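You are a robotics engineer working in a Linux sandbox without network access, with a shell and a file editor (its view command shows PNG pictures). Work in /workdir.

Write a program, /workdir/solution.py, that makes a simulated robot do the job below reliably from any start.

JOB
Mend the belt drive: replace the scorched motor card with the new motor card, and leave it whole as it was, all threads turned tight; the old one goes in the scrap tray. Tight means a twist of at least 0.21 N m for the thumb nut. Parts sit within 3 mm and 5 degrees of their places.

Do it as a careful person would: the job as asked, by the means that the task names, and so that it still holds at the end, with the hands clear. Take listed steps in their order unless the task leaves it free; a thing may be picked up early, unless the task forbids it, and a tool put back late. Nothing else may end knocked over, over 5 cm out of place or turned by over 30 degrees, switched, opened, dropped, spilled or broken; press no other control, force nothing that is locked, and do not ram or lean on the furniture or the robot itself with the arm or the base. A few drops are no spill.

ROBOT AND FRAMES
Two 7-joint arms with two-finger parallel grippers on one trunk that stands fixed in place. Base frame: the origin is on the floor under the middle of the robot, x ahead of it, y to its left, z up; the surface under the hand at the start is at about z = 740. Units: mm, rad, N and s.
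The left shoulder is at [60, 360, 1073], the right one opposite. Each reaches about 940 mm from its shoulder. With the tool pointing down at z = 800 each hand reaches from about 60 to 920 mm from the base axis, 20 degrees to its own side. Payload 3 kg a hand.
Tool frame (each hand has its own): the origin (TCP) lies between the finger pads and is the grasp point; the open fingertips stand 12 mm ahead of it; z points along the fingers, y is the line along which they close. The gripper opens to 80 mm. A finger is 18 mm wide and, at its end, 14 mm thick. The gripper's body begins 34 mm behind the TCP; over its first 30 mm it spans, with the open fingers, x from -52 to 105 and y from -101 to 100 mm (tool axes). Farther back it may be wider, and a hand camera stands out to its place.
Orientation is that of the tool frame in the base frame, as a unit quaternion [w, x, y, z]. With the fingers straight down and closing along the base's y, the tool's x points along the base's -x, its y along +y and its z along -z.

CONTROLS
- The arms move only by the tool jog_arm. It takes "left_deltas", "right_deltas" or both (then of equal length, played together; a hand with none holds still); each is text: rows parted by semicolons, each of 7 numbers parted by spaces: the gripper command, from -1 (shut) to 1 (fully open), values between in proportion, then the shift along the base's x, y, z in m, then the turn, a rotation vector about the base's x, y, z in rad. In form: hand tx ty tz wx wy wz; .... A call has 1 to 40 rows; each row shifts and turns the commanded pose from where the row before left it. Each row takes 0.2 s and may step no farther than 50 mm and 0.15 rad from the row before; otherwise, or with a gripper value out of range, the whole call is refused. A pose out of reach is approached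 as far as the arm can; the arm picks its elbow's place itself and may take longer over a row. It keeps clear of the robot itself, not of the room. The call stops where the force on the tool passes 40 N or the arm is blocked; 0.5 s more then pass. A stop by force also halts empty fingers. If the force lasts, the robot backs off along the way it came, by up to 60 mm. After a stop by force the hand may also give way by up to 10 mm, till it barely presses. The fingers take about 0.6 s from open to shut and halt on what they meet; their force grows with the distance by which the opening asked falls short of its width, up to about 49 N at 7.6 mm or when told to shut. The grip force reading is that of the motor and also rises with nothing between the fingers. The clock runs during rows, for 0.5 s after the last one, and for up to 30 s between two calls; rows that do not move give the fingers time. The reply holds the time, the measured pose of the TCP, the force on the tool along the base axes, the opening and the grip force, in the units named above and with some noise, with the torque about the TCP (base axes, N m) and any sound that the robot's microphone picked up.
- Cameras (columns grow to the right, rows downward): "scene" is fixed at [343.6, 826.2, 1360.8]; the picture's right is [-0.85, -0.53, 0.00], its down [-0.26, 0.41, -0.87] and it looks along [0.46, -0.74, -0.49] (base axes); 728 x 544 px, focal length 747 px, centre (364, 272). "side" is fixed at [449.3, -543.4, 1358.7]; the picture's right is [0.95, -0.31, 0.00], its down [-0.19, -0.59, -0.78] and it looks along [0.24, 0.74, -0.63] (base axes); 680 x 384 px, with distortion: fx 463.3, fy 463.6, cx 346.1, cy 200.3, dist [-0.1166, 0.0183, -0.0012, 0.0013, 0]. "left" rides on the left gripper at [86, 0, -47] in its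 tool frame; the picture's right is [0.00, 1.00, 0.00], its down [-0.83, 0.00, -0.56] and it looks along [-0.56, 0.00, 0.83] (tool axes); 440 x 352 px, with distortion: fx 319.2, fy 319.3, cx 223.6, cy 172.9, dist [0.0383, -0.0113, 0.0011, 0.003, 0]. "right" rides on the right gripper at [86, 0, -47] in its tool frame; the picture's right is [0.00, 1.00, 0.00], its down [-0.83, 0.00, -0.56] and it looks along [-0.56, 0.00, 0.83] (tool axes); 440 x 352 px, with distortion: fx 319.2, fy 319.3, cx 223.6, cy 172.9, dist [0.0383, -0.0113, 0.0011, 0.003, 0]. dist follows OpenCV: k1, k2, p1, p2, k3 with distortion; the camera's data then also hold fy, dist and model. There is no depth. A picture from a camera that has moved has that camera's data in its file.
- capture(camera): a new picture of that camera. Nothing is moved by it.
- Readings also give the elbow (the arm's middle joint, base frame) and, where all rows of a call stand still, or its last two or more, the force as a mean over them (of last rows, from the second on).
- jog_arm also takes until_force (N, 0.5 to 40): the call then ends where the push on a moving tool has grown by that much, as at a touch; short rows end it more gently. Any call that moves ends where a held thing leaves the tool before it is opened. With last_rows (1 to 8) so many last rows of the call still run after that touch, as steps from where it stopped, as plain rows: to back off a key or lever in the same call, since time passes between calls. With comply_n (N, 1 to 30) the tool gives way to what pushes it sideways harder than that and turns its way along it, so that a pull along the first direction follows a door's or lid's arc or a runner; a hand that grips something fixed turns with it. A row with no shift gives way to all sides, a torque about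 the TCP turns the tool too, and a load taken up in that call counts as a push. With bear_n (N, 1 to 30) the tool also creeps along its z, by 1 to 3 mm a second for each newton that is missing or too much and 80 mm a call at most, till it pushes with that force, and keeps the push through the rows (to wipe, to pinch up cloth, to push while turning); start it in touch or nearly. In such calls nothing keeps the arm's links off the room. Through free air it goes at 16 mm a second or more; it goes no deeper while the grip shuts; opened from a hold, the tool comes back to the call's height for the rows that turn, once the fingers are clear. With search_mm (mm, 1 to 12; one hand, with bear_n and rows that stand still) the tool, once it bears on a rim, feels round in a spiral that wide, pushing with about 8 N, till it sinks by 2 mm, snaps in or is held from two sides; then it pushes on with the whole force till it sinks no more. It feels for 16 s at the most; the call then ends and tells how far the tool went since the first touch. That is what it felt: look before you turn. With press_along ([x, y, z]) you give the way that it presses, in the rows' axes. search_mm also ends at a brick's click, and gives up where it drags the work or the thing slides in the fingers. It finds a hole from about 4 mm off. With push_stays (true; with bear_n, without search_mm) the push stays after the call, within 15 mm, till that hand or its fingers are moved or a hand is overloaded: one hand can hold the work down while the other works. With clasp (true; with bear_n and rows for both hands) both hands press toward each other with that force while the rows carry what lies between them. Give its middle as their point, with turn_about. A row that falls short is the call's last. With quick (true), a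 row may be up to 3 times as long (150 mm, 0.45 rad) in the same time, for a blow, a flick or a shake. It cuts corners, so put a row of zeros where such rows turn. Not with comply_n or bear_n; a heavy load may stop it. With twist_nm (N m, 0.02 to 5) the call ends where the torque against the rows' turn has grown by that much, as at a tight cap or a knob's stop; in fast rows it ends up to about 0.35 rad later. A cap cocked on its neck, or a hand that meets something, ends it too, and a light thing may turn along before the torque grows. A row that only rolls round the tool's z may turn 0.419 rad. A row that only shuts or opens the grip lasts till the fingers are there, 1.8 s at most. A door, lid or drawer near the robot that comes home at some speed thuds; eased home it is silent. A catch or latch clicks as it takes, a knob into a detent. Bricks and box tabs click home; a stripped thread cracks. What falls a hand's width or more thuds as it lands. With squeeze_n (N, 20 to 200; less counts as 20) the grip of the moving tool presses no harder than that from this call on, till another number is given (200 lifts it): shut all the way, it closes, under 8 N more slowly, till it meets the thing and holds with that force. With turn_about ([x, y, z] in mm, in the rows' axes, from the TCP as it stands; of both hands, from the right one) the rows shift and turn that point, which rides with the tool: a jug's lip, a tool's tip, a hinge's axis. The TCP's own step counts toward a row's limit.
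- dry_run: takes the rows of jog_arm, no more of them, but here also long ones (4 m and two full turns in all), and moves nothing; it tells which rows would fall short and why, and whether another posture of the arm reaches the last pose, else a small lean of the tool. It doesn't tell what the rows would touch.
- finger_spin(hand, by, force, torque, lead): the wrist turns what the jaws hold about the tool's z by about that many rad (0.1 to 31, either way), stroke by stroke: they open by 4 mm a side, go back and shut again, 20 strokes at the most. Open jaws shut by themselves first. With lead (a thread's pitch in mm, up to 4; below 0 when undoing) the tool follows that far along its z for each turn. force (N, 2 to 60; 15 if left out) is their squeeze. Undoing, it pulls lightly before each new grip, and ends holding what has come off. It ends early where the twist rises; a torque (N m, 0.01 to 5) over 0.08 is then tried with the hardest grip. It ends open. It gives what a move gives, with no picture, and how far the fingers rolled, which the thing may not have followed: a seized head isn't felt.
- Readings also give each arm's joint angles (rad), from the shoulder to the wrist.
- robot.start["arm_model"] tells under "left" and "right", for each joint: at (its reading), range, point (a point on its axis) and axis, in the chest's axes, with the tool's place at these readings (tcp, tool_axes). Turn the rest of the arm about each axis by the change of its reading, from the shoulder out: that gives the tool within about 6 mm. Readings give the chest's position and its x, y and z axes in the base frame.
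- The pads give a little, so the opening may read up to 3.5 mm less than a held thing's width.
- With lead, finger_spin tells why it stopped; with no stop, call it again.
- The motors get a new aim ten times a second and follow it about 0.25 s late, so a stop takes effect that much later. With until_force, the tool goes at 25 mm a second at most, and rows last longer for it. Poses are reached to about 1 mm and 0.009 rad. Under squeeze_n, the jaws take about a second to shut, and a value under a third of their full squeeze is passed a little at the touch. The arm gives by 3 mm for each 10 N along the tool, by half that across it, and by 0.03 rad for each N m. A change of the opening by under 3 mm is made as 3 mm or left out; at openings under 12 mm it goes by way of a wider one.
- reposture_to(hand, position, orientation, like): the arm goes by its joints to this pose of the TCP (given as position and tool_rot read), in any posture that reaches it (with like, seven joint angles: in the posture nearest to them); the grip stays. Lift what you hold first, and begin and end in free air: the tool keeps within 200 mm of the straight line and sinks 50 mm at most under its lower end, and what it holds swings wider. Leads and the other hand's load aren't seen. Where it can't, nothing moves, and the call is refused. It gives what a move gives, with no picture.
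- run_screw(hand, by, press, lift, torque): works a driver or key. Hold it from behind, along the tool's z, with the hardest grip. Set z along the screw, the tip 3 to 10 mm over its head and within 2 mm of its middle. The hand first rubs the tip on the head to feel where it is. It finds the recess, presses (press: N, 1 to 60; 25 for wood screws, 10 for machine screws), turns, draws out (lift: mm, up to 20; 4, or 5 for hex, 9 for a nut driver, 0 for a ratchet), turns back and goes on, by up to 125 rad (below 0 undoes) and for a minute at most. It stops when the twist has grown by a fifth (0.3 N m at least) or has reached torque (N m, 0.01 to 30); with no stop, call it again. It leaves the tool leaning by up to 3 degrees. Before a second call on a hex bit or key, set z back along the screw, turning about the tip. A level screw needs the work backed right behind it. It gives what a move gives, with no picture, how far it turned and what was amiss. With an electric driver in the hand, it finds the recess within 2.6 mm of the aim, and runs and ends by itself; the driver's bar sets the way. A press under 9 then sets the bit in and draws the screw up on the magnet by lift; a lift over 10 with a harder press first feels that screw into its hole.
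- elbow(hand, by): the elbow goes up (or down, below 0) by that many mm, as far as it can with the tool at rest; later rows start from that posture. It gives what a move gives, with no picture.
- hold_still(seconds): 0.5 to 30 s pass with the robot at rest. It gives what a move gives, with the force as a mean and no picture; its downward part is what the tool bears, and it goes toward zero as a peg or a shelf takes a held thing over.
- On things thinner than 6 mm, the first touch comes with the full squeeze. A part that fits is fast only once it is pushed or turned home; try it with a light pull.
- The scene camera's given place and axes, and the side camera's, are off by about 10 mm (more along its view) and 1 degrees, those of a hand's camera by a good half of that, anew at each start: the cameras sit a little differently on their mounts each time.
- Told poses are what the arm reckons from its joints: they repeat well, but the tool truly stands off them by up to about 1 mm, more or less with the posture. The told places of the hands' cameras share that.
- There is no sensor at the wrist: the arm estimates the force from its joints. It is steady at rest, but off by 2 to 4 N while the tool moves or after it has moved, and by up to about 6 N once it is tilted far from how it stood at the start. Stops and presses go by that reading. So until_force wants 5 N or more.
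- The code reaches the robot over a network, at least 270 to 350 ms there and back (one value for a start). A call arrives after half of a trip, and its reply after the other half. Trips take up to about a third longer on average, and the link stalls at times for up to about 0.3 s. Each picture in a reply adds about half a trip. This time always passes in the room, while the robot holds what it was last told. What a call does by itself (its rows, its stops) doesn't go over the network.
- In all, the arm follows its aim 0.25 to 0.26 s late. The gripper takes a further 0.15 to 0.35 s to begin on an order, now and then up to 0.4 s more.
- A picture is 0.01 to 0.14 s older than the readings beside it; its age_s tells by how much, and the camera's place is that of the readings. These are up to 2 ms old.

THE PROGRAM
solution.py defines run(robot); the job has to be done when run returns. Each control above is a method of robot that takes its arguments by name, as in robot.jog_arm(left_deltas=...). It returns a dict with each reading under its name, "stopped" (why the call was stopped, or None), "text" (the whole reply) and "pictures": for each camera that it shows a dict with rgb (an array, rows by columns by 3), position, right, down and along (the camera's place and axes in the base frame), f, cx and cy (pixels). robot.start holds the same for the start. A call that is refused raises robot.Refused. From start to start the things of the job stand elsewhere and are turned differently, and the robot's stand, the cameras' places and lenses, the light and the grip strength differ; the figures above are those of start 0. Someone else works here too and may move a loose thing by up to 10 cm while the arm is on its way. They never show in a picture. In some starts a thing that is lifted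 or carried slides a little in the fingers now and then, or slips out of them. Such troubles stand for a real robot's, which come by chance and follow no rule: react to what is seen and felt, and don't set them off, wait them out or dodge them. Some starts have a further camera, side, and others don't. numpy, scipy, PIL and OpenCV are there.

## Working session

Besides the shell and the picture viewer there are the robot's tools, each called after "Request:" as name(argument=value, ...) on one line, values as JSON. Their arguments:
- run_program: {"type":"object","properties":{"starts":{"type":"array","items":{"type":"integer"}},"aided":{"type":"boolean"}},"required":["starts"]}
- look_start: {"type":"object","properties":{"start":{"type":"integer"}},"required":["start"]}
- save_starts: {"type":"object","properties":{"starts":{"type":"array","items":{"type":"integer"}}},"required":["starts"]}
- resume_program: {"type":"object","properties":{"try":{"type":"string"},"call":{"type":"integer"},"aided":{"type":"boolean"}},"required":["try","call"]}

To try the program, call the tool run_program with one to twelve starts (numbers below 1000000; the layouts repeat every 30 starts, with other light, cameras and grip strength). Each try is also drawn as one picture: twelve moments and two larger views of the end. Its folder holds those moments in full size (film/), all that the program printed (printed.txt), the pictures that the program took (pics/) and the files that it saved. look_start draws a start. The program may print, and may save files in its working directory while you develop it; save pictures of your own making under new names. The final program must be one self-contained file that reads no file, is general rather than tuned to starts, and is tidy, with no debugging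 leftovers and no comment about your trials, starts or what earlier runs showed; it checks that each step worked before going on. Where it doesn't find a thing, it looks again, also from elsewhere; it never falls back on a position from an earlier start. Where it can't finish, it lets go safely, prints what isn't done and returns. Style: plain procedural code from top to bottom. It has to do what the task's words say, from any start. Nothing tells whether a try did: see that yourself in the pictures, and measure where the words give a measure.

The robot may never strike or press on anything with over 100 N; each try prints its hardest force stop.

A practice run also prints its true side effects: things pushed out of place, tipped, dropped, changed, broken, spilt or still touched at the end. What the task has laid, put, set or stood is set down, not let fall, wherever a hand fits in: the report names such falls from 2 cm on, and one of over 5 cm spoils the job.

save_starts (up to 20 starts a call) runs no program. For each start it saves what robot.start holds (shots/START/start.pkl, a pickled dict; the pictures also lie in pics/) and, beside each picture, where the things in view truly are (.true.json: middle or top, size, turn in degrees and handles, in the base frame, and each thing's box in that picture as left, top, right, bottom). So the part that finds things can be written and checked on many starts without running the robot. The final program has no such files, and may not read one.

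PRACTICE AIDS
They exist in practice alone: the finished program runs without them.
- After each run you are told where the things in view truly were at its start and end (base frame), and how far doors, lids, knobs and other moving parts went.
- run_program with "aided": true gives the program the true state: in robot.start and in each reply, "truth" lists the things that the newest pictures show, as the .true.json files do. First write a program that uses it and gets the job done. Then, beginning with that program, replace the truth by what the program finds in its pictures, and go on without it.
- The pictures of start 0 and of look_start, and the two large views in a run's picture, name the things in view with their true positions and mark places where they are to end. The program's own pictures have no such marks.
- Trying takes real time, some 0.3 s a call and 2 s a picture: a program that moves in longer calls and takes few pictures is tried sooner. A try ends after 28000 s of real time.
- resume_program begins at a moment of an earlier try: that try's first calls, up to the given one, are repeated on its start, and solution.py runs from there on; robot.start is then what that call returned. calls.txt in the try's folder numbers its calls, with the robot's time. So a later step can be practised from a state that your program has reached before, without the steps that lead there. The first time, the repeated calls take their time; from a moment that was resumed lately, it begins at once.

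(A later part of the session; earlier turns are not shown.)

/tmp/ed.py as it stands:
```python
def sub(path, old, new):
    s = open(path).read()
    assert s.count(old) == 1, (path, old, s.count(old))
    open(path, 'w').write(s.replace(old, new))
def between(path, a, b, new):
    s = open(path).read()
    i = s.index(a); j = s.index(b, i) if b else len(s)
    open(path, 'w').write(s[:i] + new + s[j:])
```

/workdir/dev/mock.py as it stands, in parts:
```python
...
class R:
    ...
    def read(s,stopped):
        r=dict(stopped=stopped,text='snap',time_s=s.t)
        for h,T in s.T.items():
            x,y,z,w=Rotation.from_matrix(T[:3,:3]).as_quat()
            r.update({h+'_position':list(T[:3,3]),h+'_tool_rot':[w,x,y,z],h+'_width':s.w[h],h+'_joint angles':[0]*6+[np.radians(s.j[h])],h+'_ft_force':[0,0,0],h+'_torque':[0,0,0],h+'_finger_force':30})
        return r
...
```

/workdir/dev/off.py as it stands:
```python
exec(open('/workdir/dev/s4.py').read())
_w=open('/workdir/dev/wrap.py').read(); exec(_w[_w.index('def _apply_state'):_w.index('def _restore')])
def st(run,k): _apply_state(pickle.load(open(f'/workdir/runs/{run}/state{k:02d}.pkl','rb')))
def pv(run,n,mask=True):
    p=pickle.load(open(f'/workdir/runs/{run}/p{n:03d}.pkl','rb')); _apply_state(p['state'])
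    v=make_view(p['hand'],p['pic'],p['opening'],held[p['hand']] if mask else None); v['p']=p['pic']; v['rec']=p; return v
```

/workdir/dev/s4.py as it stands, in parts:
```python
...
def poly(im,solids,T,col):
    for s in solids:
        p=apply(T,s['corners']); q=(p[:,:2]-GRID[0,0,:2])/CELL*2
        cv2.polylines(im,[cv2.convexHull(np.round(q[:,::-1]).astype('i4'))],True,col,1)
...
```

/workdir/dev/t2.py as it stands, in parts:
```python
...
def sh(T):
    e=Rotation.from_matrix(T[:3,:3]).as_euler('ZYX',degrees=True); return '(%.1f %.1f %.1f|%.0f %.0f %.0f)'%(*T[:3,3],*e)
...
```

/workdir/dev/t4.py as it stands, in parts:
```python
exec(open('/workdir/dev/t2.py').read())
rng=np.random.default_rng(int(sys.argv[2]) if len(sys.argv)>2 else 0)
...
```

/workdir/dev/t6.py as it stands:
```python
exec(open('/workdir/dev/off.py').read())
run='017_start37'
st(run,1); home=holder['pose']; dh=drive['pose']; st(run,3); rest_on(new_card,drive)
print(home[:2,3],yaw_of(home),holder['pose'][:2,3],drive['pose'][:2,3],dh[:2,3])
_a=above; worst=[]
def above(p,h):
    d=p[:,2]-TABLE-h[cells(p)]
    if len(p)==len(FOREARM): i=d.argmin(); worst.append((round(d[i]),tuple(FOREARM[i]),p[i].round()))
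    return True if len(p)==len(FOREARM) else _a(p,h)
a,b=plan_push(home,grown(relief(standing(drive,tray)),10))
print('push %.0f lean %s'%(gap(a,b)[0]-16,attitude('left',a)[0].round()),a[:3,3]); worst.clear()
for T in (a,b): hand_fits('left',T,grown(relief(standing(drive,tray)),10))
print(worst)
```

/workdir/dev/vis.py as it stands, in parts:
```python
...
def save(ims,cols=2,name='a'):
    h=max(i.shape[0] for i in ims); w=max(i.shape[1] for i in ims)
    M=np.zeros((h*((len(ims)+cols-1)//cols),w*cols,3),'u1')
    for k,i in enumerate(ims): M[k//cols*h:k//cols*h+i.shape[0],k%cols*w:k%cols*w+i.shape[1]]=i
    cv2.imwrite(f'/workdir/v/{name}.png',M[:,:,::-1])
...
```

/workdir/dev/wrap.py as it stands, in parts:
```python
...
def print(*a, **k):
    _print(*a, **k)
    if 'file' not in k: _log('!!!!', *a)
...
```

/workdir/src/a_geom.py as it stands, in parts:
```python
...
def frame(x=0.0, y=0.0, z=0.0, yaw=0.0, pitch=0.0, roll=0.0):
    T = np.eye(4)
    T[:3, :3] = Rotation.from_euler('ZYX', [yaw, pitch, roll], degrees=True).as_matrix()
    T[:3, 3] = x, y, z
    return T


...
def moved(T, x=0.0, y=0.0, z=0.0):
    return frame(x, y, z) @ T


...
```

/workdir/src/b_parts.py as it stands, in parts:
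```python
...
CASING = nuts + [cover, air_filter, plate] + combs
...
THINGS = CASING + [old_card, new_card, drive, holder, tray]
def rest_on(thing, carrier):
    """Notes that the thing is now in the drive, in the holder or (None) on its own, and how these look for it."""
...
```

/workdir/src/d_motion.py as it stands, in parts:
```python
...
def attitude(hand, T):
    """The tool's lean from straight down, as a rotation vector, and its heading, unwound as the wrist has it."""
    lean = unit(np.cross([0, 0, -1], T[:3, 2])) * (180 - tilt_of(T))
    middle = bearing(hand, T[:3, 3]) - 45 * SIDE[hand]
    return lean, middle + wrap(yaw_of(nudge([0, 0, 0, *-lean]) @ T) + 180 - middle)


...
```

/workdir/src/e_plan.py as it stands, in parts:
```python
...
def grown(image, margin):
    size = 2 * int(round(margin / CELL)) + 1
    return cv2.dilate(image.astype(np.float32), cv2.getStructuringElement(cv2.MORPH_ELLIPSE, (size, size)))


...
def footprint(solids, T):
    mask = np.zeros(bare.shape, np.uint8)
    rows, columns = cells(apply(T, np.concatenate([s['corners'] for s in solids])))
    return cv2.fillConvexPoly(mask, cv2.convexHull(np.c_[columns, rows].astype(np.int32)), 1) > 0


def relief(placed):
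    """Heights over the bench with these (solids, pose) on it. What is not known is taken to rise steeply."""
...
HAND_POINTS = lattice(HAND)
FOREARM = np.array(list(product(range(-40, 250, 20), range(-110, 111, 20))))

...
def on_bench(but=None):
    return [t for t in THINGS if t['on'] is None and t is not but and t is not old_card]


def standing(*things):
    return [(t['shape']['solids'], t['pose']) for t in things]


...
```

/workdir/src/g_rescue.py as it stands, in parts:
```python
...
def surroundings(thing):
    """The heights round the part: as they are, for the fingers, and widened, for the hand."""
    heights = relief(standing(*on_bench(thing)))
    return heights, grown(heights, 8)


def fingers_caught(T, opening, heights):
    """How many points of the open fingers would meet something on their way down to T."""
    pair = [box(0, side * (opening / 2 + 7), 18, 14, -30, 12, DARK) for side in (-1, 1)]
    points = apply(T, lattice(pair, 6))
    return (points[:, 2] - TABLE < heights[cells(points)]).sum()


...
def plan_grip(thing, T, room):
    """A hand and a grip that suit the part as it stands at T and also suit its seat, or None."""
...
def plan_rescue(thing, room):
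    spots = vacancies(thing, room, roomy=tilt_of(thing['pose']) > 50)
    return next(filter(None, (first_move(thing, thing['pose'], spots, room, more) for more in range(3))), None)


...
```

```bash
cd /workdir && cat src/c_vision.py
```

```text
# ---------------------------------------------------------------- pictures

MOUNT = np.array([[0, -0.8262, -0.5633, 86.0], [1, 0, 0, 0], [0, -0.5633, 0.8262, -47.0], [0, 0, 0, 1]])
mount_error = {'left': np.eye(4), 'right': np.eye(4)}
calibrated = {'left': False, 'right': False}


def make_view(hand, picture, opening, load=None):
    told = np.eye(4)
    told[:3] = np.c_[picture['right'], picture['down'], picture['along'], picture['position']]
    told[:3, :3] = Rotation.from_matrix(told[:3, :3]).as_matrix()
    rgb = cv2.GaussianBlur(picture['rgb'].astype(np.float32), (0, 0), 0.7)
    return dict(hand=hand, told=told, tool=told @ inv(MOUNT), opening=opening, load=load, rgb=rgb,
                colours=classify(rgb), focal=np.array([picture['f'], picture.get('fy', picture['f'])]),
                centre=np.array([picture['cx'], picture['cy']]), dist=picture.get('dist', np.zeros(5)))


def classify(rgb):
    r, g, b = np.moveaxis(cv2.GaussianBlur(rgb, (0, 0), 0.7) + 4, 2, 0)
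    brightest = np.maximum(np.maximum(r, g), b)
    colours = np.where(brightest < 105, DARK, LIGHT).astype(np.uint8)
    colours[(g > 1.5 * r) & (g > 1.1 * b) & (g > 24)] = GREEN
    colours[(b > 1.3 * r) & (b > 1.05 * g) & (b > 45)] = STEEL
    colours[(b > 2.0 * r) & (b > 1.55 * g) & (b > 45)] = BLUE
    colours[(r > 1.5 * b) & (g > 1.3 * b) & (r > 0.85 * g) & (r > 50)] = YELLOW
    colours[(r > 1.6 * g) & (r > 1.6 * b) & (r > 50)] = RED
    return colours


def camera(view):
    return view['told'] @ mount_error[view['hand']]


def pixels(view, points):
    """Where points, given in the camera's frame, show in the picture."""
    xy = np.clip(points[..., :2] / np.maximum(points[..., 2:], 1.0), -1.6, 1.6)
    x, y = xy[..., 0], xy[..., 1]
    k1, k2, p1, p2, k3 = view['dist']
    r = x * x + y * y
    scale = 1 + r * (k1 + r * (k2 + r * k3))
    bent = np.stack([x * scale + 2 * p1 * x * y + p2 * (r + 2 * x * x),
                     y * scale + 2 * p2 * x * y + p1 * (r + 2 * y * y)], -1)
    return bent * view['focal'] + view['centre']


def on_plane(view, uv, z):
    """The points at height z that these pixels show."""
    flat = (np.asarray(uv, float).reshape(-1, 1, 2) - view['centre']) / view['focal']
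    xy = cv2.undistortPoints(flat, np.eye(3), np.asarray(view['dist'], float)).reshape(-1, 2)
    C = camera(view)
    rays = np.c_[xy, np.ones(len(xy))] @ C[:3, :3].T
    return C[:3, 3] + rays * ((z - C[2, 3]) / np.minimum(rays[:, 2], -1e-3))[:, None]


def in_picture(view, uv, margin=0.0):
    height, width = view['colours'].shape
    return ((uv >= margin) & (uv <= [width - 1 - margin, height - 1 - margin])).all(-1)


def finger_mask(view):
    """The pixels that the hand's own fingers, and the load between them, may cover."""
    key = 'fingers', mount_error[view['hand']].tobytes()
    if key not in view:
        spare = 1.5 if calibrated[view['hand']] else 11.0
        mask = np.zeros(view['colours'].shape, np.uint8)
        to_camera = inv(MOUNT @ mount_error[view['hand']])
        for side in (-1, 1):
            for thick, wide, back, tip in ((15, 19, -14, 12), (26, 22, -36, -12)):
                corners = box(0, side * (view['opening'] + thick) / 2, wide + 2 * spare, thick + 2 * spare,
                              back, tip + spare, DARK)['corners']
                uv = pixels(view, apply(to_camera, corners))
                cv2.fillConvexPoly(mask, cv2.convexHull(np.round(uv).astype(np.int32)), 1)
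        if view['load']:
            load = render(view, view['load']['thing']['shape'], to_camera @ view['load']['grasp']) < 255
            mask |= cv2.dilate(load.astype(np.uint8), np.ones((15, 15), np.uint8))
        view[key] = mask > 0
    return view[key]


def open_to_view(view, uv, margin=0.0):
    ok = in_picture(view, uv, margin)
    at = np.round(uv[ok]).astype(int)
    ok[ok] = ~finger_mask(view)[at[:, 1], at[:, 0]]
    return ok


# ---------------------------------------------------------------- fitting a model to a picture's edges


def match_edges(view, shape, to_camera, reach):
    """For each edge point of the model in sight, the picture's edge across it within reach (mm)."""
    eye = inv(to_camera)[:3, 3]
    points = shape['points']
    front_a = ((eye - points) * shape['normal_a']).sum(1) > 0
    front_b = ((eye - points) * shape['normal_b']).sum(1) > 0
    rim = front_a != front_b
    index = np.flatnonzero((rim | (front_a & shape['sharp'])) & ~(shape['mark'] & (reach > 3.5)))
    seen = apply(to_camera, points[index])
    index = index[open_to_view(view, pixels(view, seen), 3) & (seen[:, 2] > 15)]
    index = index[~hidden(points[index], eye, shape['solids'])]
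    points = points[index]
    seen = apply(to_camera, points)
    uv = pixels(view, seen)
    if len(points) == 0:
        return dict(points=points, across=uv, target=uv, weight=np.zeros(0), span=np.zeros(0), count=0)
    along = pixels(view, apply(to_camera, points + 0.5 * shape['tangents'][index])) - uv
    along /= np.linalg.norm(along, axis=1)[:, None] + 1e-9
    across = along[:, ::-1] * [1, -1]
    outward = pixels(view, apply(to_camera, points + 0.5 * shape['outward'][index])) - uv
    across *= np.where((across * outward).sum(1) < 0, -1, 1)[:, None]
    span = np.clip(reach * view['focal'][0] / seen[:, 2], 1.5, 30)
    limit = np.ceil(span.max()) + 2.5
    steps = np.arange(-limit, limit + 0.1, 0.5)
    at = (uv[:, None] + steps[:, None] * across[:, None]).astype(np.float32)
    profile = sum(cv2.remap(view['rgb'], at + (slide * along[:, None]).astype(np.float32), None, cv2.INTER_LINEAR,
                            borderMode=cv2.BORDER_REPLICATE) for slide in (-1.2, 0, 1.2)) / 3
    own = cv2.remap(view['colours'], at, None, cv2.INTER_NEAREST) == shape['colour'][index, None]
    change = profile[:, 4:] - profile[:, :-4]
    slope = np.linalg.norm(change, axis=2)
    before, peak, after, steps = slope[:, 2:-4], slope[:, 3:-3], slope[:, 4:-2], steps[5:-5]
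    peaks = (peak >= before) & (peak > after) & (peak > 9) & (np.abs(steps) <= span[:, None])
    brighter_outside = change[:, 3:-3].sum(2) > 0
    peaks &= ~shape['mark'][index, None] | (brighter_outside == (shape['colour'][index, None] == DARK))
    merit = peaks * np.sqrt(peak) * np.exp(-(steps / span[:, None]) ** 2)
    merit *= 1 + rim[index, None] * (own[:, :-10] & ~own[:, 10:])
    best = merit.argmax(1)
    before, peak, after = (a[np.arange(len(best)), best] for a in (before, peak, after))
    offset = steps[best] + 0.25 * (before - after) / np.minimum(before - 2 * peak + after, -1e-3)
    found = peaks.any(1)
    return dict(points=points[found], across=across[found], target=(uv + offset[:, None] * across)[found],
                weight=np.minimum(peak[found] / 40, 1), span=span[found], count=len(points))


def misses(view, match, to_camera):
    return ((pixels(view, apply(to_camera, match['points'])) - match['target']) * match['across']).sum(1)


def solve(views, matches, place, x, sigma, slack=0.6, rounds=3):
    """Robust least squares for x, with a prior of 0 +- sigma; place(view, x) is model to camera."""
    def residuals(x):
        return np.concatenate([misses(v, m, place(v, x)) for v, m in zip(views, matches)])

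    weight = np.concatenate([m['weight'] for m in matches])
    tolerance = slack * np.concatenate([m['span'] for m in matches])
    for _ in range(rounds):
        r = residuals(x)
        J = np.stack([(residuals(x + 0.01 * e) - r) / 0.01 for e in np.eye(len(x))], 1)
        w = 0.5 * weight / (1 + (r / tolerance) ** 2) ** 2
        x = x - np.linalg.solve((J.T * w) @ J + np.diag(sigma ** -2.0), (J.T * w) @ r + x / sigma ** 2)
    return x


def fit(views, shape, place, sigma, reaches=(6, 4, 3, 2, 1), x=None):
    """Returns the fitted x and the share of the model's edges that the pictures then bear out."""
    sigma = np.asarray(sigma, float)
    x = np.zeros(len(sigma)) if x is None else x
    for reach in reaches:
        matches = [match_edges(v, shape, place(v, x), reach) for v in views]
        x = solve(views, matches, place, x, sigma)
    close = sum((np.abs(misses(v, m, place(v, x))) < 1.0).sum() for v, m in zip(views, matches))
    return x, close / max(sum(m['count'] for m in matches), 20)


def fit_resting(views, shape, T, reaches=(6, 4, 3, 2, 1)):
    """Refines place and heading of a thing that rests on something level."""
    def pose(x):
        return frame(T[0, 3] + x[0], T[1, 3] + x[1], T[2, 3], x[2]) @ frame(*-T[:3, 3]) @ T

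    x, quality = fit(views, shape, lambda v, x: inv(camera(v)) @ pose(x), [15, 15, 10], reaches)
    return pose(x), quality


def fit_free(views, shape, T, sigma=(10, 10, 10, 5, 5, 5), reaches=(6, 4, 3, 2, 1)):
    x, quality = fit(views, shape, lambda v, x: inv(camera(v)) @ T @ nudge(x), sigma, reaches)
    return T @ nudge(x), quality


def match_card_ends(view, to_camera):
    """Matches the foot's corner and the tab's shoulder of a card that is seen edge-on, or gives None."""
    points = np.array([[68.5, 0, 0], [16, 0, 57.4]]) * [np.sign(inv(to_camera)[0, 3]), 1, 1]
    uv = pixels(view, apply(to_camera, points))
    rows, columns = np.indices(view['colours'].shape)
    corridor = np.abs(columns - np.interp(rows, uv[:, 1], uv[:, 0])) < 26
    blue = ((view['colours'] == BLUE) & corridor).sum(1)
    bluish = (np.isin(view['colours'], (BLUE, STEEL)) & corridor).sum(1)
    tip, shoulder = np.round(uv[:, 1]).astype(int)
    corners = [r for r in range(max(tip - 40, 4), tip + 40) if bluish[r:r + 12].min() > 1 and not bluish[r - 4:r - 2].any()]
    steps = [(blue[r:r + 4].mean() - blue[r - 4:r].mean(), r) for r in range(shoulder - 60, shoulder + 20)]
    if not corners or max(steps)[0] < 10:
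        return None
    uv[:, 1] = corners[0] - 1.5, max(steps)[1] - 0.5
    return dict(points=points, across=np.array([[0, 1], [0, 1]]), target=uv, weight=np.full(2, 4), span=np.full(2, 99))


def calibrate(views, shape, poses):
    """Finds the camera's true seat on the hand from views of one thing, fitted in each view alone."""
    hand = views[0]['hand']
    matches = [match_edges(v, shape, inv(camera(v)) @ T, 1) for v, T in zip(views, poses)]
    middle = np.mean([T[:3, 3] for T in poses], 0)
    start = frame(middle[0], middle[1], TABLE, yaw_of(poses[0]))

    def pose(x):
        return start @ frame(x[6], x[7], x[8], x[9])

    def place(view, x):
        return inv(view['told'] @ nudge(x[:6])) @ pose(x)

    sigma = np.array([8, 8, 8, 1, 1, 1, 30, 30, HEIGHT_DOUBT, 5.0])
    x = solve(views, matches, place, np.zeros(10), sigma, 100, 4)
    x = solve(views, matches, place, x, sigma, 2, 4)
    x, quality = fit(views, shape, place, sigma, (1.5, 1), x)
    mount_error[hand] = nudge(x[:6])
    return pose(x), quality


# ---------------------------------------------------------------- searching a picture for a model


def render(view, shape, to_camera, scale=1.0):
    """The colours that the model would show, 255 where it is not."""
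    height, width = view['colours'].shape
    canvas = np.full((int(height * scale), int(width * scale)), 255, np.uint8)
    eye = inv(to_camera)[:3, 3]
    for s in sorted(shape['solids'], key=lambda s: s['corners'][:, 2].mean() * np.sign(eye[2])):
        seen = apply(to_camera, s['corners'])
        if seen[:, 2].min() > 5 and not (s['flat'] and eye[2] < s['corners'][0, 2]):
            hull = cv2.convexHull(np.round(pixels(view, seen) * scale * 8).astype(np.int32))
            cv2.fillConvexPoly(canvas, hull, int(s['colour']), shift=3)
    return canvas


LIKENESS = np.array([  # rows: the colour expected; columns: the colour seen
    [0, 0, 0, 0, 0, 0, 0, 0],
    [0, 1, 0, 0, 0, .3, 0, 0],
    [0, -1, 1, .4, -1, .1, -.5, -1],
    [0, -1, .5, 1, -.5, .2, -.3, -1],
    [0, -.4, -1, -1, 1, 0, .3, 0],
    [0, -.6, -.3, -.3, -1, 1, 0, -1],
    [0, -.6, -.6, -1, -.3, .2, 1, -1],
    [0, -1, -1, -1, -.5, -.3, -.5, 1]], np.float32)


def likeness(view, shape, T):
    """How well the picture's colours bear out the model there (1 at best), and how much of it is in sight."""
    canvas = render(view, shape, inv(camera(view)) @ T)
    inside = (canvas < 255) & ~finger_mask(view)
    if inside.sum() < 30:
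        return -1.0, 0.0
    outline = cv2.convexHull(pixels(view, apply(inv(camera(view)) @ T, shape['corners'])).astype(np.float32))
    seen = np.zeros(canvas.shape, np.uint8)
    cv2.fillConvexPoly(seen, outline.astype(np.int32), 1)
    share = (seen & ~finger_mask(view)).sum() / max(cv2.contourArea(outline), 1)
    return LIKENESS[canvas[inside], view['colours'][inside]].mean(), min(share, 1.0)


def slide_model(view, shape, T, radius, scale):
    """Slides the model's picture by up to radius (mm); returns the best score and the pose that goes with it."""
    to_camera = inv(camera(view)) @ T
    canvas = render(view, shape, to_camera, scale)
    if (canvas < 255).sum() < 12:
        return -1.0, T
    middle = shape['corners'].mean(0)
    seen = apply(to_camera, middle)
    pad = int(min(radius * view['focal'][0] * scale / seen[2], 60)) + 1
    rim = (cv2.dilate((canvas < 255).astype(np.uint8), np.ones((7, 7), np.uint8)) > 0) & (canvas == 255)
    left, top, width, height = cv2.boundingRect((rim | (canvas < 255)).astype(np.uint8))
    colours = np.where(finger_mask(view), OTHER, view['colours']).astype(np.uint8)
    colours = cv2.resize(colours, canvas.shape[::-1], interpolation=cv2.INTER_NEAREST)
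    colours = np.pad(colours, pad)[top:top + height + 2 * pad, left:left + width + 2 * pad]
    canvas, rim = (a[top:top + height, left:left + width] for a in (canvas, rim))
    shown = [c for c in np.unique(canvas) if c < 255]
    areas = np.array([(canvas == c).sum() for c in shown])
    score = 0.4 * cv2.matchTemplate(LIKENESS[GREEN][colours], (rim / max(rim.sum(), 1)).astype(np.float32),
                                    cv2.TM_CCORR)
    for c, area, part in zip(shown, areas, np.sqrt(areas) / np.sqrt(areas).sum()):
        score += cv2.matchTemplate(LIKENESS[c][colours], (canvas == c).astype(np.float32), cv2.TM_CCORR) * part / area
    row, column = np.unravel_index(score.argmax(), score.shape)
    middle = apply(T, middle)
    there = on_plane(view, pixels(view, seen) + (np.array([column, row]) - pad) / scale, middle[2])[0]
    return score.max(), moved(T, *(there - middle))


def search(view, shape, guesses, radius, keep=3):
    """The best of the guessed poses of a resting thing, slid into place and fitted: (pose, quality)."""
    size = np.ptp(shape['corners'], axis=0).max()
    tried = []
    for T in guesses:
        distance = np.linalg.norm(T[:3, 3] - camera(view)[:3, 3])
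        scale = min(1.0, 90 * distance / (size * view['focal'][0]))
        tried.append((*slide_model(view, shape, T, radius, scale), scale))
    best = None, -1.0
    for _, T, scale in sorted(tried, key=lambda t: -t[0])[:keep]:
        T = slide_model(view, shape, T, radius / 2, scale)[1]
        T, quality = fit_resting([view], shape, T)
        alike, share = likeness(view, shape, T)
        quality = np.sqrt(quality * max(alike, 0)) * min(1.0, share / 0.3)
        if quality > best[1]:
            best = T, quality
    return best


def blobs(view, wanted, z, least_area, most_area=np.inf):
    """Middles (at height z) of the patches of the wanted colours whose area (mm2) lies in these bounds."""
    mask = (np.isin(view['colours'], wanted) & ~finger_mask(view)).astype(np.uint8)
    mask = cv2.morphologyEx(mask, cv2.MORPH_CLOSE, np.ones((5, 5), np.uint8))
    mask = cv2.morphologyEx(mask, cv2.MORPH_OPEN, np.ones((3, 3), np.uint8))
    _, _, stats, centres = cv2.connectedComponentsWithStats(mask)
    found = []
    for area, centre in sorted(zip(stats[1:, 4], centres[1:]), key=lambda b: -b[0]):
        point = on_plane(view, centre, z)[0]
        if least_area < area * (np.linalg.norm(point - camera(view)[:3, 3]) / view['focal'][0]) ** 2 < most_area:
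            found.append(point)
    return found
```

```bash
cd /workdir && python - <<'E'
exec(open('/tmp/ed.py').read())
sub('src/e_plan.py',"range(-110, 111, 20)","range(-60, 131, 20)")
E
cat dev/s4.py; cat dev/t2.py | head -40; python dev/t6.py; cat dev/t5.py; grep -h "!!!!\|STEP" runs/021_start49/log.txt | head -40
```

```text
exec(open('/workdir/dev/s3.py').read())
def poly(im,solids,T,col):
    for s in solids:
        p=apply(T,s['corners']); q=(p[:,:2]-GRID[0,0,:2])/CELL*2
        cv2.polylines(im,[cv2.convexHull(np.round(q[:,::-1]).astype('i4'))],True,col,1)
def plan_all(s):
    t0=time.time()
    try: W=plan_work_spot()
    except Setback as e: print(s,e); W=None
    h=relief(standing(holder,tray)); im=np.stack([h*.9,bare*90+h*0,h*.9],-1).astype('u1'); im=cv2.resize(im,None,fx=2,fy=2,interpolation=cv2.INTER_NEAREST)
    poly(im,BASE,drive['pose'],(100,100,255))
    if W is not None:
        t1=time.time()-t0
        F=plan_fetch(grown(relief([(CLOSED,W)]+standing(tray)),12)); pinch=None if F is holder["pose"] else pinch_on_tab()
        lh,_,L,slant=plan_scrapping(W)
        sp32=plan_parking(W,F,L,[32]); sp=sp32 or plan_parking(W,F,L,[16,10])
        print(s,'W',W[:2,3],round(yaw_of(W)),'via',len(plan_carry(drive['pose'],W,standing(holder,tray)))-1,'drag %.0f'%gap(F,holder['pose'])[0],None if pinch is None else '%.0f'%np.linalg.norm(attitude('left',pinch)[0]),'slant',slant,lh,bool(sp32),''.join(p[0][0] for p in sp or []),'%.1fs'%t1)
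        poly(im,BASE,W,(255,255,255)); poly(im,HOLDER[:1],F,(0,255,255)); poly(im,HAND[:2],L,(255,128,0))
        if pinch is not None: poly(im,HAND[:2],F@pinch,(0,128,255))
        for t,(hh,g,T) in zip(PARKING_ORDER,sp or []): poly(im,t['shape']['solids'][:1],T,(255,255,0) if hh=='left' else (255,0,0))
    im=np.ascontiguousarray(im[::-1,::-1][60:350,40:740]); cv2.putText(im,str(s),(5,20),0,.7,(255,255,255),2)
    return im
if sys.argv[0].endswith('s4.py'):
  ims=[]
  for s in (31,32,33,34,35,37,38,41,42,51,52,59):
    run=f'013_start{s}'; bare[:]=0; strange[:]=0
    V=[lp(run,n) for n in (1,2,3,4)]
    drive['pose']=seek(V,Mc,[STEEL],840,9000)[0]; holder['pose']=seek(V,Mh,[BLUE],780,1500)[0]; tray['pose']=seek(V,Mt,[RED],752,6000)[0]
    for v in V: chart(v,[drive,holder,tray])
    ims.append(plan_all(s))
  save(ims,3)
exec(open('/workdir/dev/off.py').read())
def sh(T):
    e=Rotation.from_matrix(T[:3,:3]).as_euler('ZYX',degrees=True); return '(%.1f %.1f %.1f|%.0f %.0f %.0f)'%(*T[:3,3],*e)
_cf=confirm; LOG=[]
def confirm(*a):
    r=_cf(*a); LOG.append((r[0],a[3],r[1])); return r
def test(V,thing,xy,top=4,postures=None):
    LOG.clear(); t0=time.time()
    thing.update(on=None,fallen=True,pose=frame(*xy,TABLE,-90))
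    q,T=locate(V,thing,postures or thing['postures'],(0,60,120))
    print(thing['name'],xy,'-> %.2f'%q,sh(T),'tilt %.0f'%tilt_of(T),'%.1fs'%(time.time()-t0),len(LOG))
    for q,A,B in sorted(LOG,key=lambda l:-l[0])[:top]: print('      %.2f'%q,sh(A),sh(B))
    return T
if sys.argv[0].endswith('t2.py'):
  for ns,thing,xy in (((3,4),combs[1],(820,-400)),((10,11),nuts[0],(760,-300)),((17,18),nuts[1],(660,-237)),((17,18),combs[0],(608,-184))):
    V=[pv('020_start0',n) for n in ns]
    if thing is not combs[1]: combs[1].update(pose=frame(847,-388,TABLE,-146),fallen=False)
    if thing is nuts[1]: nuts[0].update(pose=frame(741,-311,TABLE),fallen=False)
    test(V,thing,xy)
[908.47 217.43] -72.47721117813988 [802.56 211.09] [633.29  19.27] [695.47 168.33]
push 95 lean [  2. -12.   0.] [752.45 200.61 756.11]
[(132, (np.int64(-40), np.int64(-60)), array([649., 151., 872.])), (133, (np.int64(-40), np.int64(-60)), array([762., 157., 873.]))]
# feasibility of the bench plan on all saved maps
exec(open('/workdir/dev/off.py').read())
import glob
runs=sorted(set(p.split('/')[-2] for p in glob.glob('/workdir/runs/0[12]*/state01.pkl')),reverse=True); seen=set(); ims=[]
k,n=int(sys.argv[1]),0
for run in runs:
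    s=int(run.split('start')[1])%30
    if s in seen: continue
    seen.add(s); n+=1
    if n%2!=k: continue
    st(run,1); ims.append(plan_all(run))
save(ims,3); import shutil; shutil.copy('/workdir/v/a.png',f'/workdir/v/b{k}.png')
==== STEP 0 survey  t=0 call=0
==== STEP 1 set_up  t=28 call=16
==== STEP 2 fetch_holder  t=85 call=39
==== STEP 3 allot_parking  t=93 call=42
==== STEP 4 park thumb nut t=93 call=42
==== STEP 5 park thumb nut t=199 call=70
==== STEP 6 park cover t=296 call=100
==== STEP 7 park air filter t=332 call=117
==== STEP 8 park fan plate t=363 call=133
==== STEP 9 park card comb t=404 call=150
==== STEP 10 park card comb t=447 call=169
==== STEP 11 scrap_old_card  t=482 call=185
==== STEP 12 fit_new_card  t=533 call=204
==== STEP 13 refit card comb t=601 call=233
!!!! Setback: the card comb is no longer between the fingers.
!!!! Setback: the fingers did not get round the card comb.
!!!! Setback: the fingers did not get round the card comb.
!!!! Setback: the card comb cannot be taken where it lies.
!!!! Setback: the fingers did not get round the card comb.
!!!! Setback: the fingers did not get round the card comb.
!!!! Setback: the card comb cannot be taken where it lies.
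!!!! Setback: the fingers did not get round the card comb.
==== STEP 14 withdraw  t=781 call=301
!!!! Not done: refit the card comb; refit the card comb; refit the fan plate; refit the air filter; refit the cover; refit the thumb nut; refit the thumb nut; put the card holder back; put the drive back.
```

```bash
cd /workdir && grep -n "STEP 13" runs/021_start49/log.txt; sed -n '/STEP 13/,/STEP 14/p' runs/021_start49/log.txt | grep -v "^#" | cut -c1-230 | head -40; ls runs/*/state13.pkl
```

```text
340:==== STEP 13 refit card comb t=601 call=233
==== STEP 13 refit card comb t=601 call=233
   recognise card comb True (654.8 514.4 740.0|44.6 0.0 0.0) edge 0.97 like 0.99 share 1.00
     TRUE card comb [595.0, 444.0, 749.0] 1.0 0 [740.0, 759.0]
     TRUE card comb [656.0, 515.0, 749.0] 46.0 0 [740.0, 759.0]
   recognise drive True (621.2 38.2 740.0|-94.5 0.0 0.0) edge 0.62 like 0.49 share 0.88
     TRUE drive chassis [621.0, 38.0, 810.0] -94.0 0 [740.0, 881.0]
   recognise card comb True (655.5 515.0 740.0|44.7 0.0 0.0) edge 1.00 like 1.00 share 1.00
     TRUE card comb [595.0, 444.0, 749.0] 1.0 0 [740.0, 759.0]
     TRUE card comb [656.0, 515.0, 749.0] 46.0 0 [740.0, 759.0]
!!!! Setback: the card comb is no longer between the fingers.
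   recognise card comb False (655.5 515.0 740.0|44.7 0.0 0.0) edge 0.00 like -0.40 share 1.00
     TRUE card comb [595.0, 444.0, 749.0] 1.0 0 [740.0, 759.0]
     TRUE card comb [601.0, 512.0, 749.0] 44.0 0 [740.0, 759.0]
   locate card comb 3 6 0.87 (599.8 512.8 740.0|43.2 0.0 0.0)
     TRUE card comb [595.0, 444.0, 749.0] 1.0 0 [740.0, 759.0]
     TRUE card comb [601.0, 512.0, 749.0] 44.0 0 [740.0, 759.0]
   rescue card comb ('left', 'pinch', '(624.5 486.6 754.0|133.2 0.0 180.0)', 13.2, 'target', '(656.0 516.0 740.0|45.0 0.0 0.0)', 'tool', '(681.5 490.5 754.0|135.0 0.0 180.0)')
!!!! Setback: the fingers did not get round the card comb.
   recognise card comb True (599.9 512.0 740.0|43.2 0.0 0.0) edge 0.97 like 0.99 share 1.00
     TRUE card comb [595.0, 444.0, 749.0] 1.0 0 [740.0, 759.0]
     TRUE card comb [601.0, 512.0, 749.0] 44.0 0 [740.0, 759.0]
   rescue card comb ('left', 'pinch', '(612.9 498.2 755.9|133.2 -15.0 180.0)', 13.2, 'target', '(656.0 516.0 740.0|45.0 0.0 0.0)', 'tool', '(669.4 502.6 755.9|135.0 -15.0 180.0)')
!!!! Setback: the fingers did not get round the card comb.
   recognise card comb True (599.8 512.2 740.0|43.2 0.0 0.0) edge 0.96 like 0.99 share 1.00
     TRUE card comb [595.0, 444.0, 749.0] 1.0 0 [740.0, 759.0]
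     TRUE card comb [601.0, 512.0, 749.0] 44.0 0 [740.0, 759.0]
   rescue card comb None
!!!! Setback: the card comb cannot be taken where it lies.
   locate card comb 3 6 0.97 (599.9 512.0 740.0|43.1 0.0 0.0)
     TRUE card comb [595.0, 444.0, 749.0] 1.0 0 [740.0, 759.0]
     TRUE card comb [601.0, 512.0, 749.0] 44.0 0 [740.0, 759.0]
   rescue card comb ('left', 'pinch', '(624.5 485.7 754.0|133.1 0.0 180.0)', 13.2, 'target', '(656.0 516.0 740.0|45.0 0.0 0.0)', 'tool', '(681.5 490.5 754.0|135.0 0.0 180.0)')
!!!! Setback: the fingers did not get round the card comb.
   recognise card comb True (599.8 512.2 740.0|43.2 0.0 0.0) edge 0.97 like 0.99 share 1.00
     TRUE card comb [595.0, 444.0, 749.0] 1.0 0 [740.0, 759.0]
     TRUE card comb [601.0, 512.0, 749.0] 44.0 0 [740.0, 759.0]
   rescue card comb ('left', 'pinch', '(612.8 498.4 755.9|133.2 -15.0 -180.0)', 13.2, 'target', '(656.0 516.0 740.0|45.0 0.0 0.0)', 'tool', '(669.4 502.6 755.9|135.0 -15.0 180.0)')
!!!! Setback: the fingers did not get round the card comb.
   recognise card comb True (599.7 512.2 740.0|43.2 0.0 0.0) edge 0.96 like 0.99 share 1.00
     TRUE card comb [595.0, 444.0, 749.0] 1.0 0 [740.0, 759.0]
runs/016_start59/state13.pkl
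runs/017_start0/state13.pkl
runs/017_start32/state13.pkl
runs/017_start34/state13.pkl
runs/017_start35/state13.pkl
runs/017_start37/state13.pkl
runs/017_start52/state13.pkl
runs/021_start40/state13.pkl
runs/021_start43/state13.pkl
runs/021_start44/state13.pkl
runs/021_start45/state13.pkl
runs/021_start46/state13.pkl
runs/021_start47/state13.pkl
runs/021_start49/state13.pkl
runs/021_start50/state13.pkl
runs/021_start53/state13.pkl
```

```bash
cd /workdir && cat > dev/t7.py <<'E'
# Monte Carlo of the mover on saved states
exec(open('/workdir/dev/t2.py').read())
import glob
def tl(h,P): l,y=attitude(h,P); return '%s lean %.0f(%s) hd %.0f z %.0f'%(h[0],np.linalg.norm(l),'up' if P[2,0]>0 else 'low',y,P[2,3])
def draw(thing,label):
    h=relief(standing(*on_bench(thing))); im=np.stack([h*.9,bare*90+h*0,h*.9],-1).clip(0,255).astype('u1'); im=cv2.resize(im,None,fx=2,fy=2,interpolation=cv2.INTER_NEAREST)
    for t in on_bench(thing): poly(im,t['shape']['solids'][:1],t['pose'],(255,255,255))
    poly(im,thing['shape']['solids'][:1],thing['pose'],(255,255,0))
    im=np.ascontiguousarray(im[::-1,::-1][60:350,40:740]); cv2.putText(im,label,(5,20),0,.6,(255,255,255),2); return im
if sys.argv[0].endswith('t7.py'):
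  rng=np.random.default_rng(int(sys.argv[1])); runs=sorted(p.split('/')[-2] for p in glob.glob('/workdir/runs/*/state13.pkl'))[int(sys.argv[1])%2::2]
  stats={}; ims=[]; N=int(sys.argv[2]) if len(sys.argv)>2 else 2
  for run in runs:
    for i,thing in enumerate(CASING[::-1]):
      for rep in range(N):
        st(run,13)
        for t in THINGS: t['barred']=[]; t['fallen']=False
        for t in CASING[::-1][:i]: rest_on(t,drive)
        room=surroundings(thing); free=(grown(~bare,12)==0)&(grown(room[0],8)==0); P0=thing['pose']
        for _ in range(200):
            a=rng.uniform(0,6.283); d=rng.uniform(50,100); T=moved(P0,d*np.cos(a),d*np.sin(a))@frame(yaw=rng.uniform(-10,10))
            if free[footprint(thing['shape']['solids'],T)].all(): break
        else: continue
        thing['pose']=T; res='loop'; t0=time.time()
        for k in range(4):
            if plan_grip(thing,thing['pose'],room): res='ok%d'%k; break
            way=plan_rescue(thing,room)
            if not way: res='NONE'; break
            h,g,w,tg,fin=way
            if fingers_caught(thing['pose']@g,w+5,room[0]): res='CAUGHT'; break
            thing['pose']=fin
        stats.setdefault(thing['name'],[]).append(res)
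        if not res.startswith('ok'): thing['pose']=T; ims.append(draw(thing,'%s %s %s'%(run[4:],thing['name'],res))); print(run,thing['name'],res,sh(T),'%.1fs'%(time.time()-t0),flush=True)
  from collections import Counter
  for k,v in stats.items(): print(k,dict(Counter(v)))
  if ims: save(ims[:12],3); import shutil; shutil.copy('/workdir/v/a.png',f'/workdir/v/b{int(sys.argv[1])%2}.png')
E
(timeout 550 python dev/t7.py 0 2 > /tmp/m0.txt 2>&1 &); timeout 550 python dev/t7.py 1 2 > /tmp/m1.txt 2>&1; sleep 5; cat /tmp/m0.txt /tmp/m1.txt
```

```text
017_start32 thumb nut NONE (766.7 -2.0 740.0|-176 0 0) 2.7s
017_start35 air filter NONE (819.7 535.2 740.0|-130 0 0) 0.4s
017_start35 thumb nut NONE (621.2 -99.2 740.0|-4 0 0) 3.4s
017_start35 thumb nut NONE (650.5 -115.7 740.0|-4 0 0) 2.4s
017_start52 thumb nut NONE (630.8 64.2 740.0|-9 0 0) 2.8s
021_start43 card comb NONE (748.3 661.3 740.0|50 0 0) 1.0s
021_start43 card comb NONE (746.5 217.5 740.0|-178 0 0) 1.1s
021_start43 card comb NONE (799.5 261.3 740.0|-180 0 0) 1.0s
021_start45 card comb CAUGHT (784.5 376.3 740.0|177 0 0) 0.2s
021_start45 thumb nut NONE (754.3 -5.2 740.0|170 0 0) 2.2s
021_start45 thumb nut NONE (734.7 113.1 740.0|176 0 0) 2.9s
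021_start47 card comb NONE (878.0 182.2 740.0|-36 0 0) 0.8s
021_start47 card comb NONE (656.7 -139.9 740.0|-92 0 0) 1.1s
021_start47 thumb nut NONE (717.3 139.4 740.0|-96 0 0) 2.5s
017_start0 thumb nut NONE (727.6 163.0 740.0|177 0 0) 2.5s
017_start34 card comb NONE (751.6 244.6 740.0|173 0 0) 1.3s
017_start34 card comb NONE (722.9 236.8 740.0|176 0 0) 1.0s
021_start40 thumb nut CAUGHT (632.7 -99.6 740.0|-2 0 0) 0.3s
021_start46 card comb NONE (665.6 653.1 740.0|52 0 0) 1.2s
021_start46 card comb NONE (605.9 -129.1 740.0|-84 0 0) 1.2s
021_start49 card comb NONE (599.4 546.1 740.0|38 0 0) 0.7s
021_start49 card comb NONE (703.0 539.3 740.0|51 0 0) 0.7s
021_start49 air filter NONE (731.2 523.8 740.0|-141 0 0) 0.3s
021_start53 card comb NONE (729.8 534.7 740.0|-55 0 0) 1.1s
card comb {'ok1': 7, 'ok0': 18, 'NONE': 7}
fan plate {'ok1': 6, 'ok0': 9}
air filter {'ok0': 8, 'ok1': 7, 'NONE': 1}
cover {'ok0': 16}
thumb nut {'ok0': 12, 'NONE': 1, 'ok1': 18, 'CAUGHT': 1}
```

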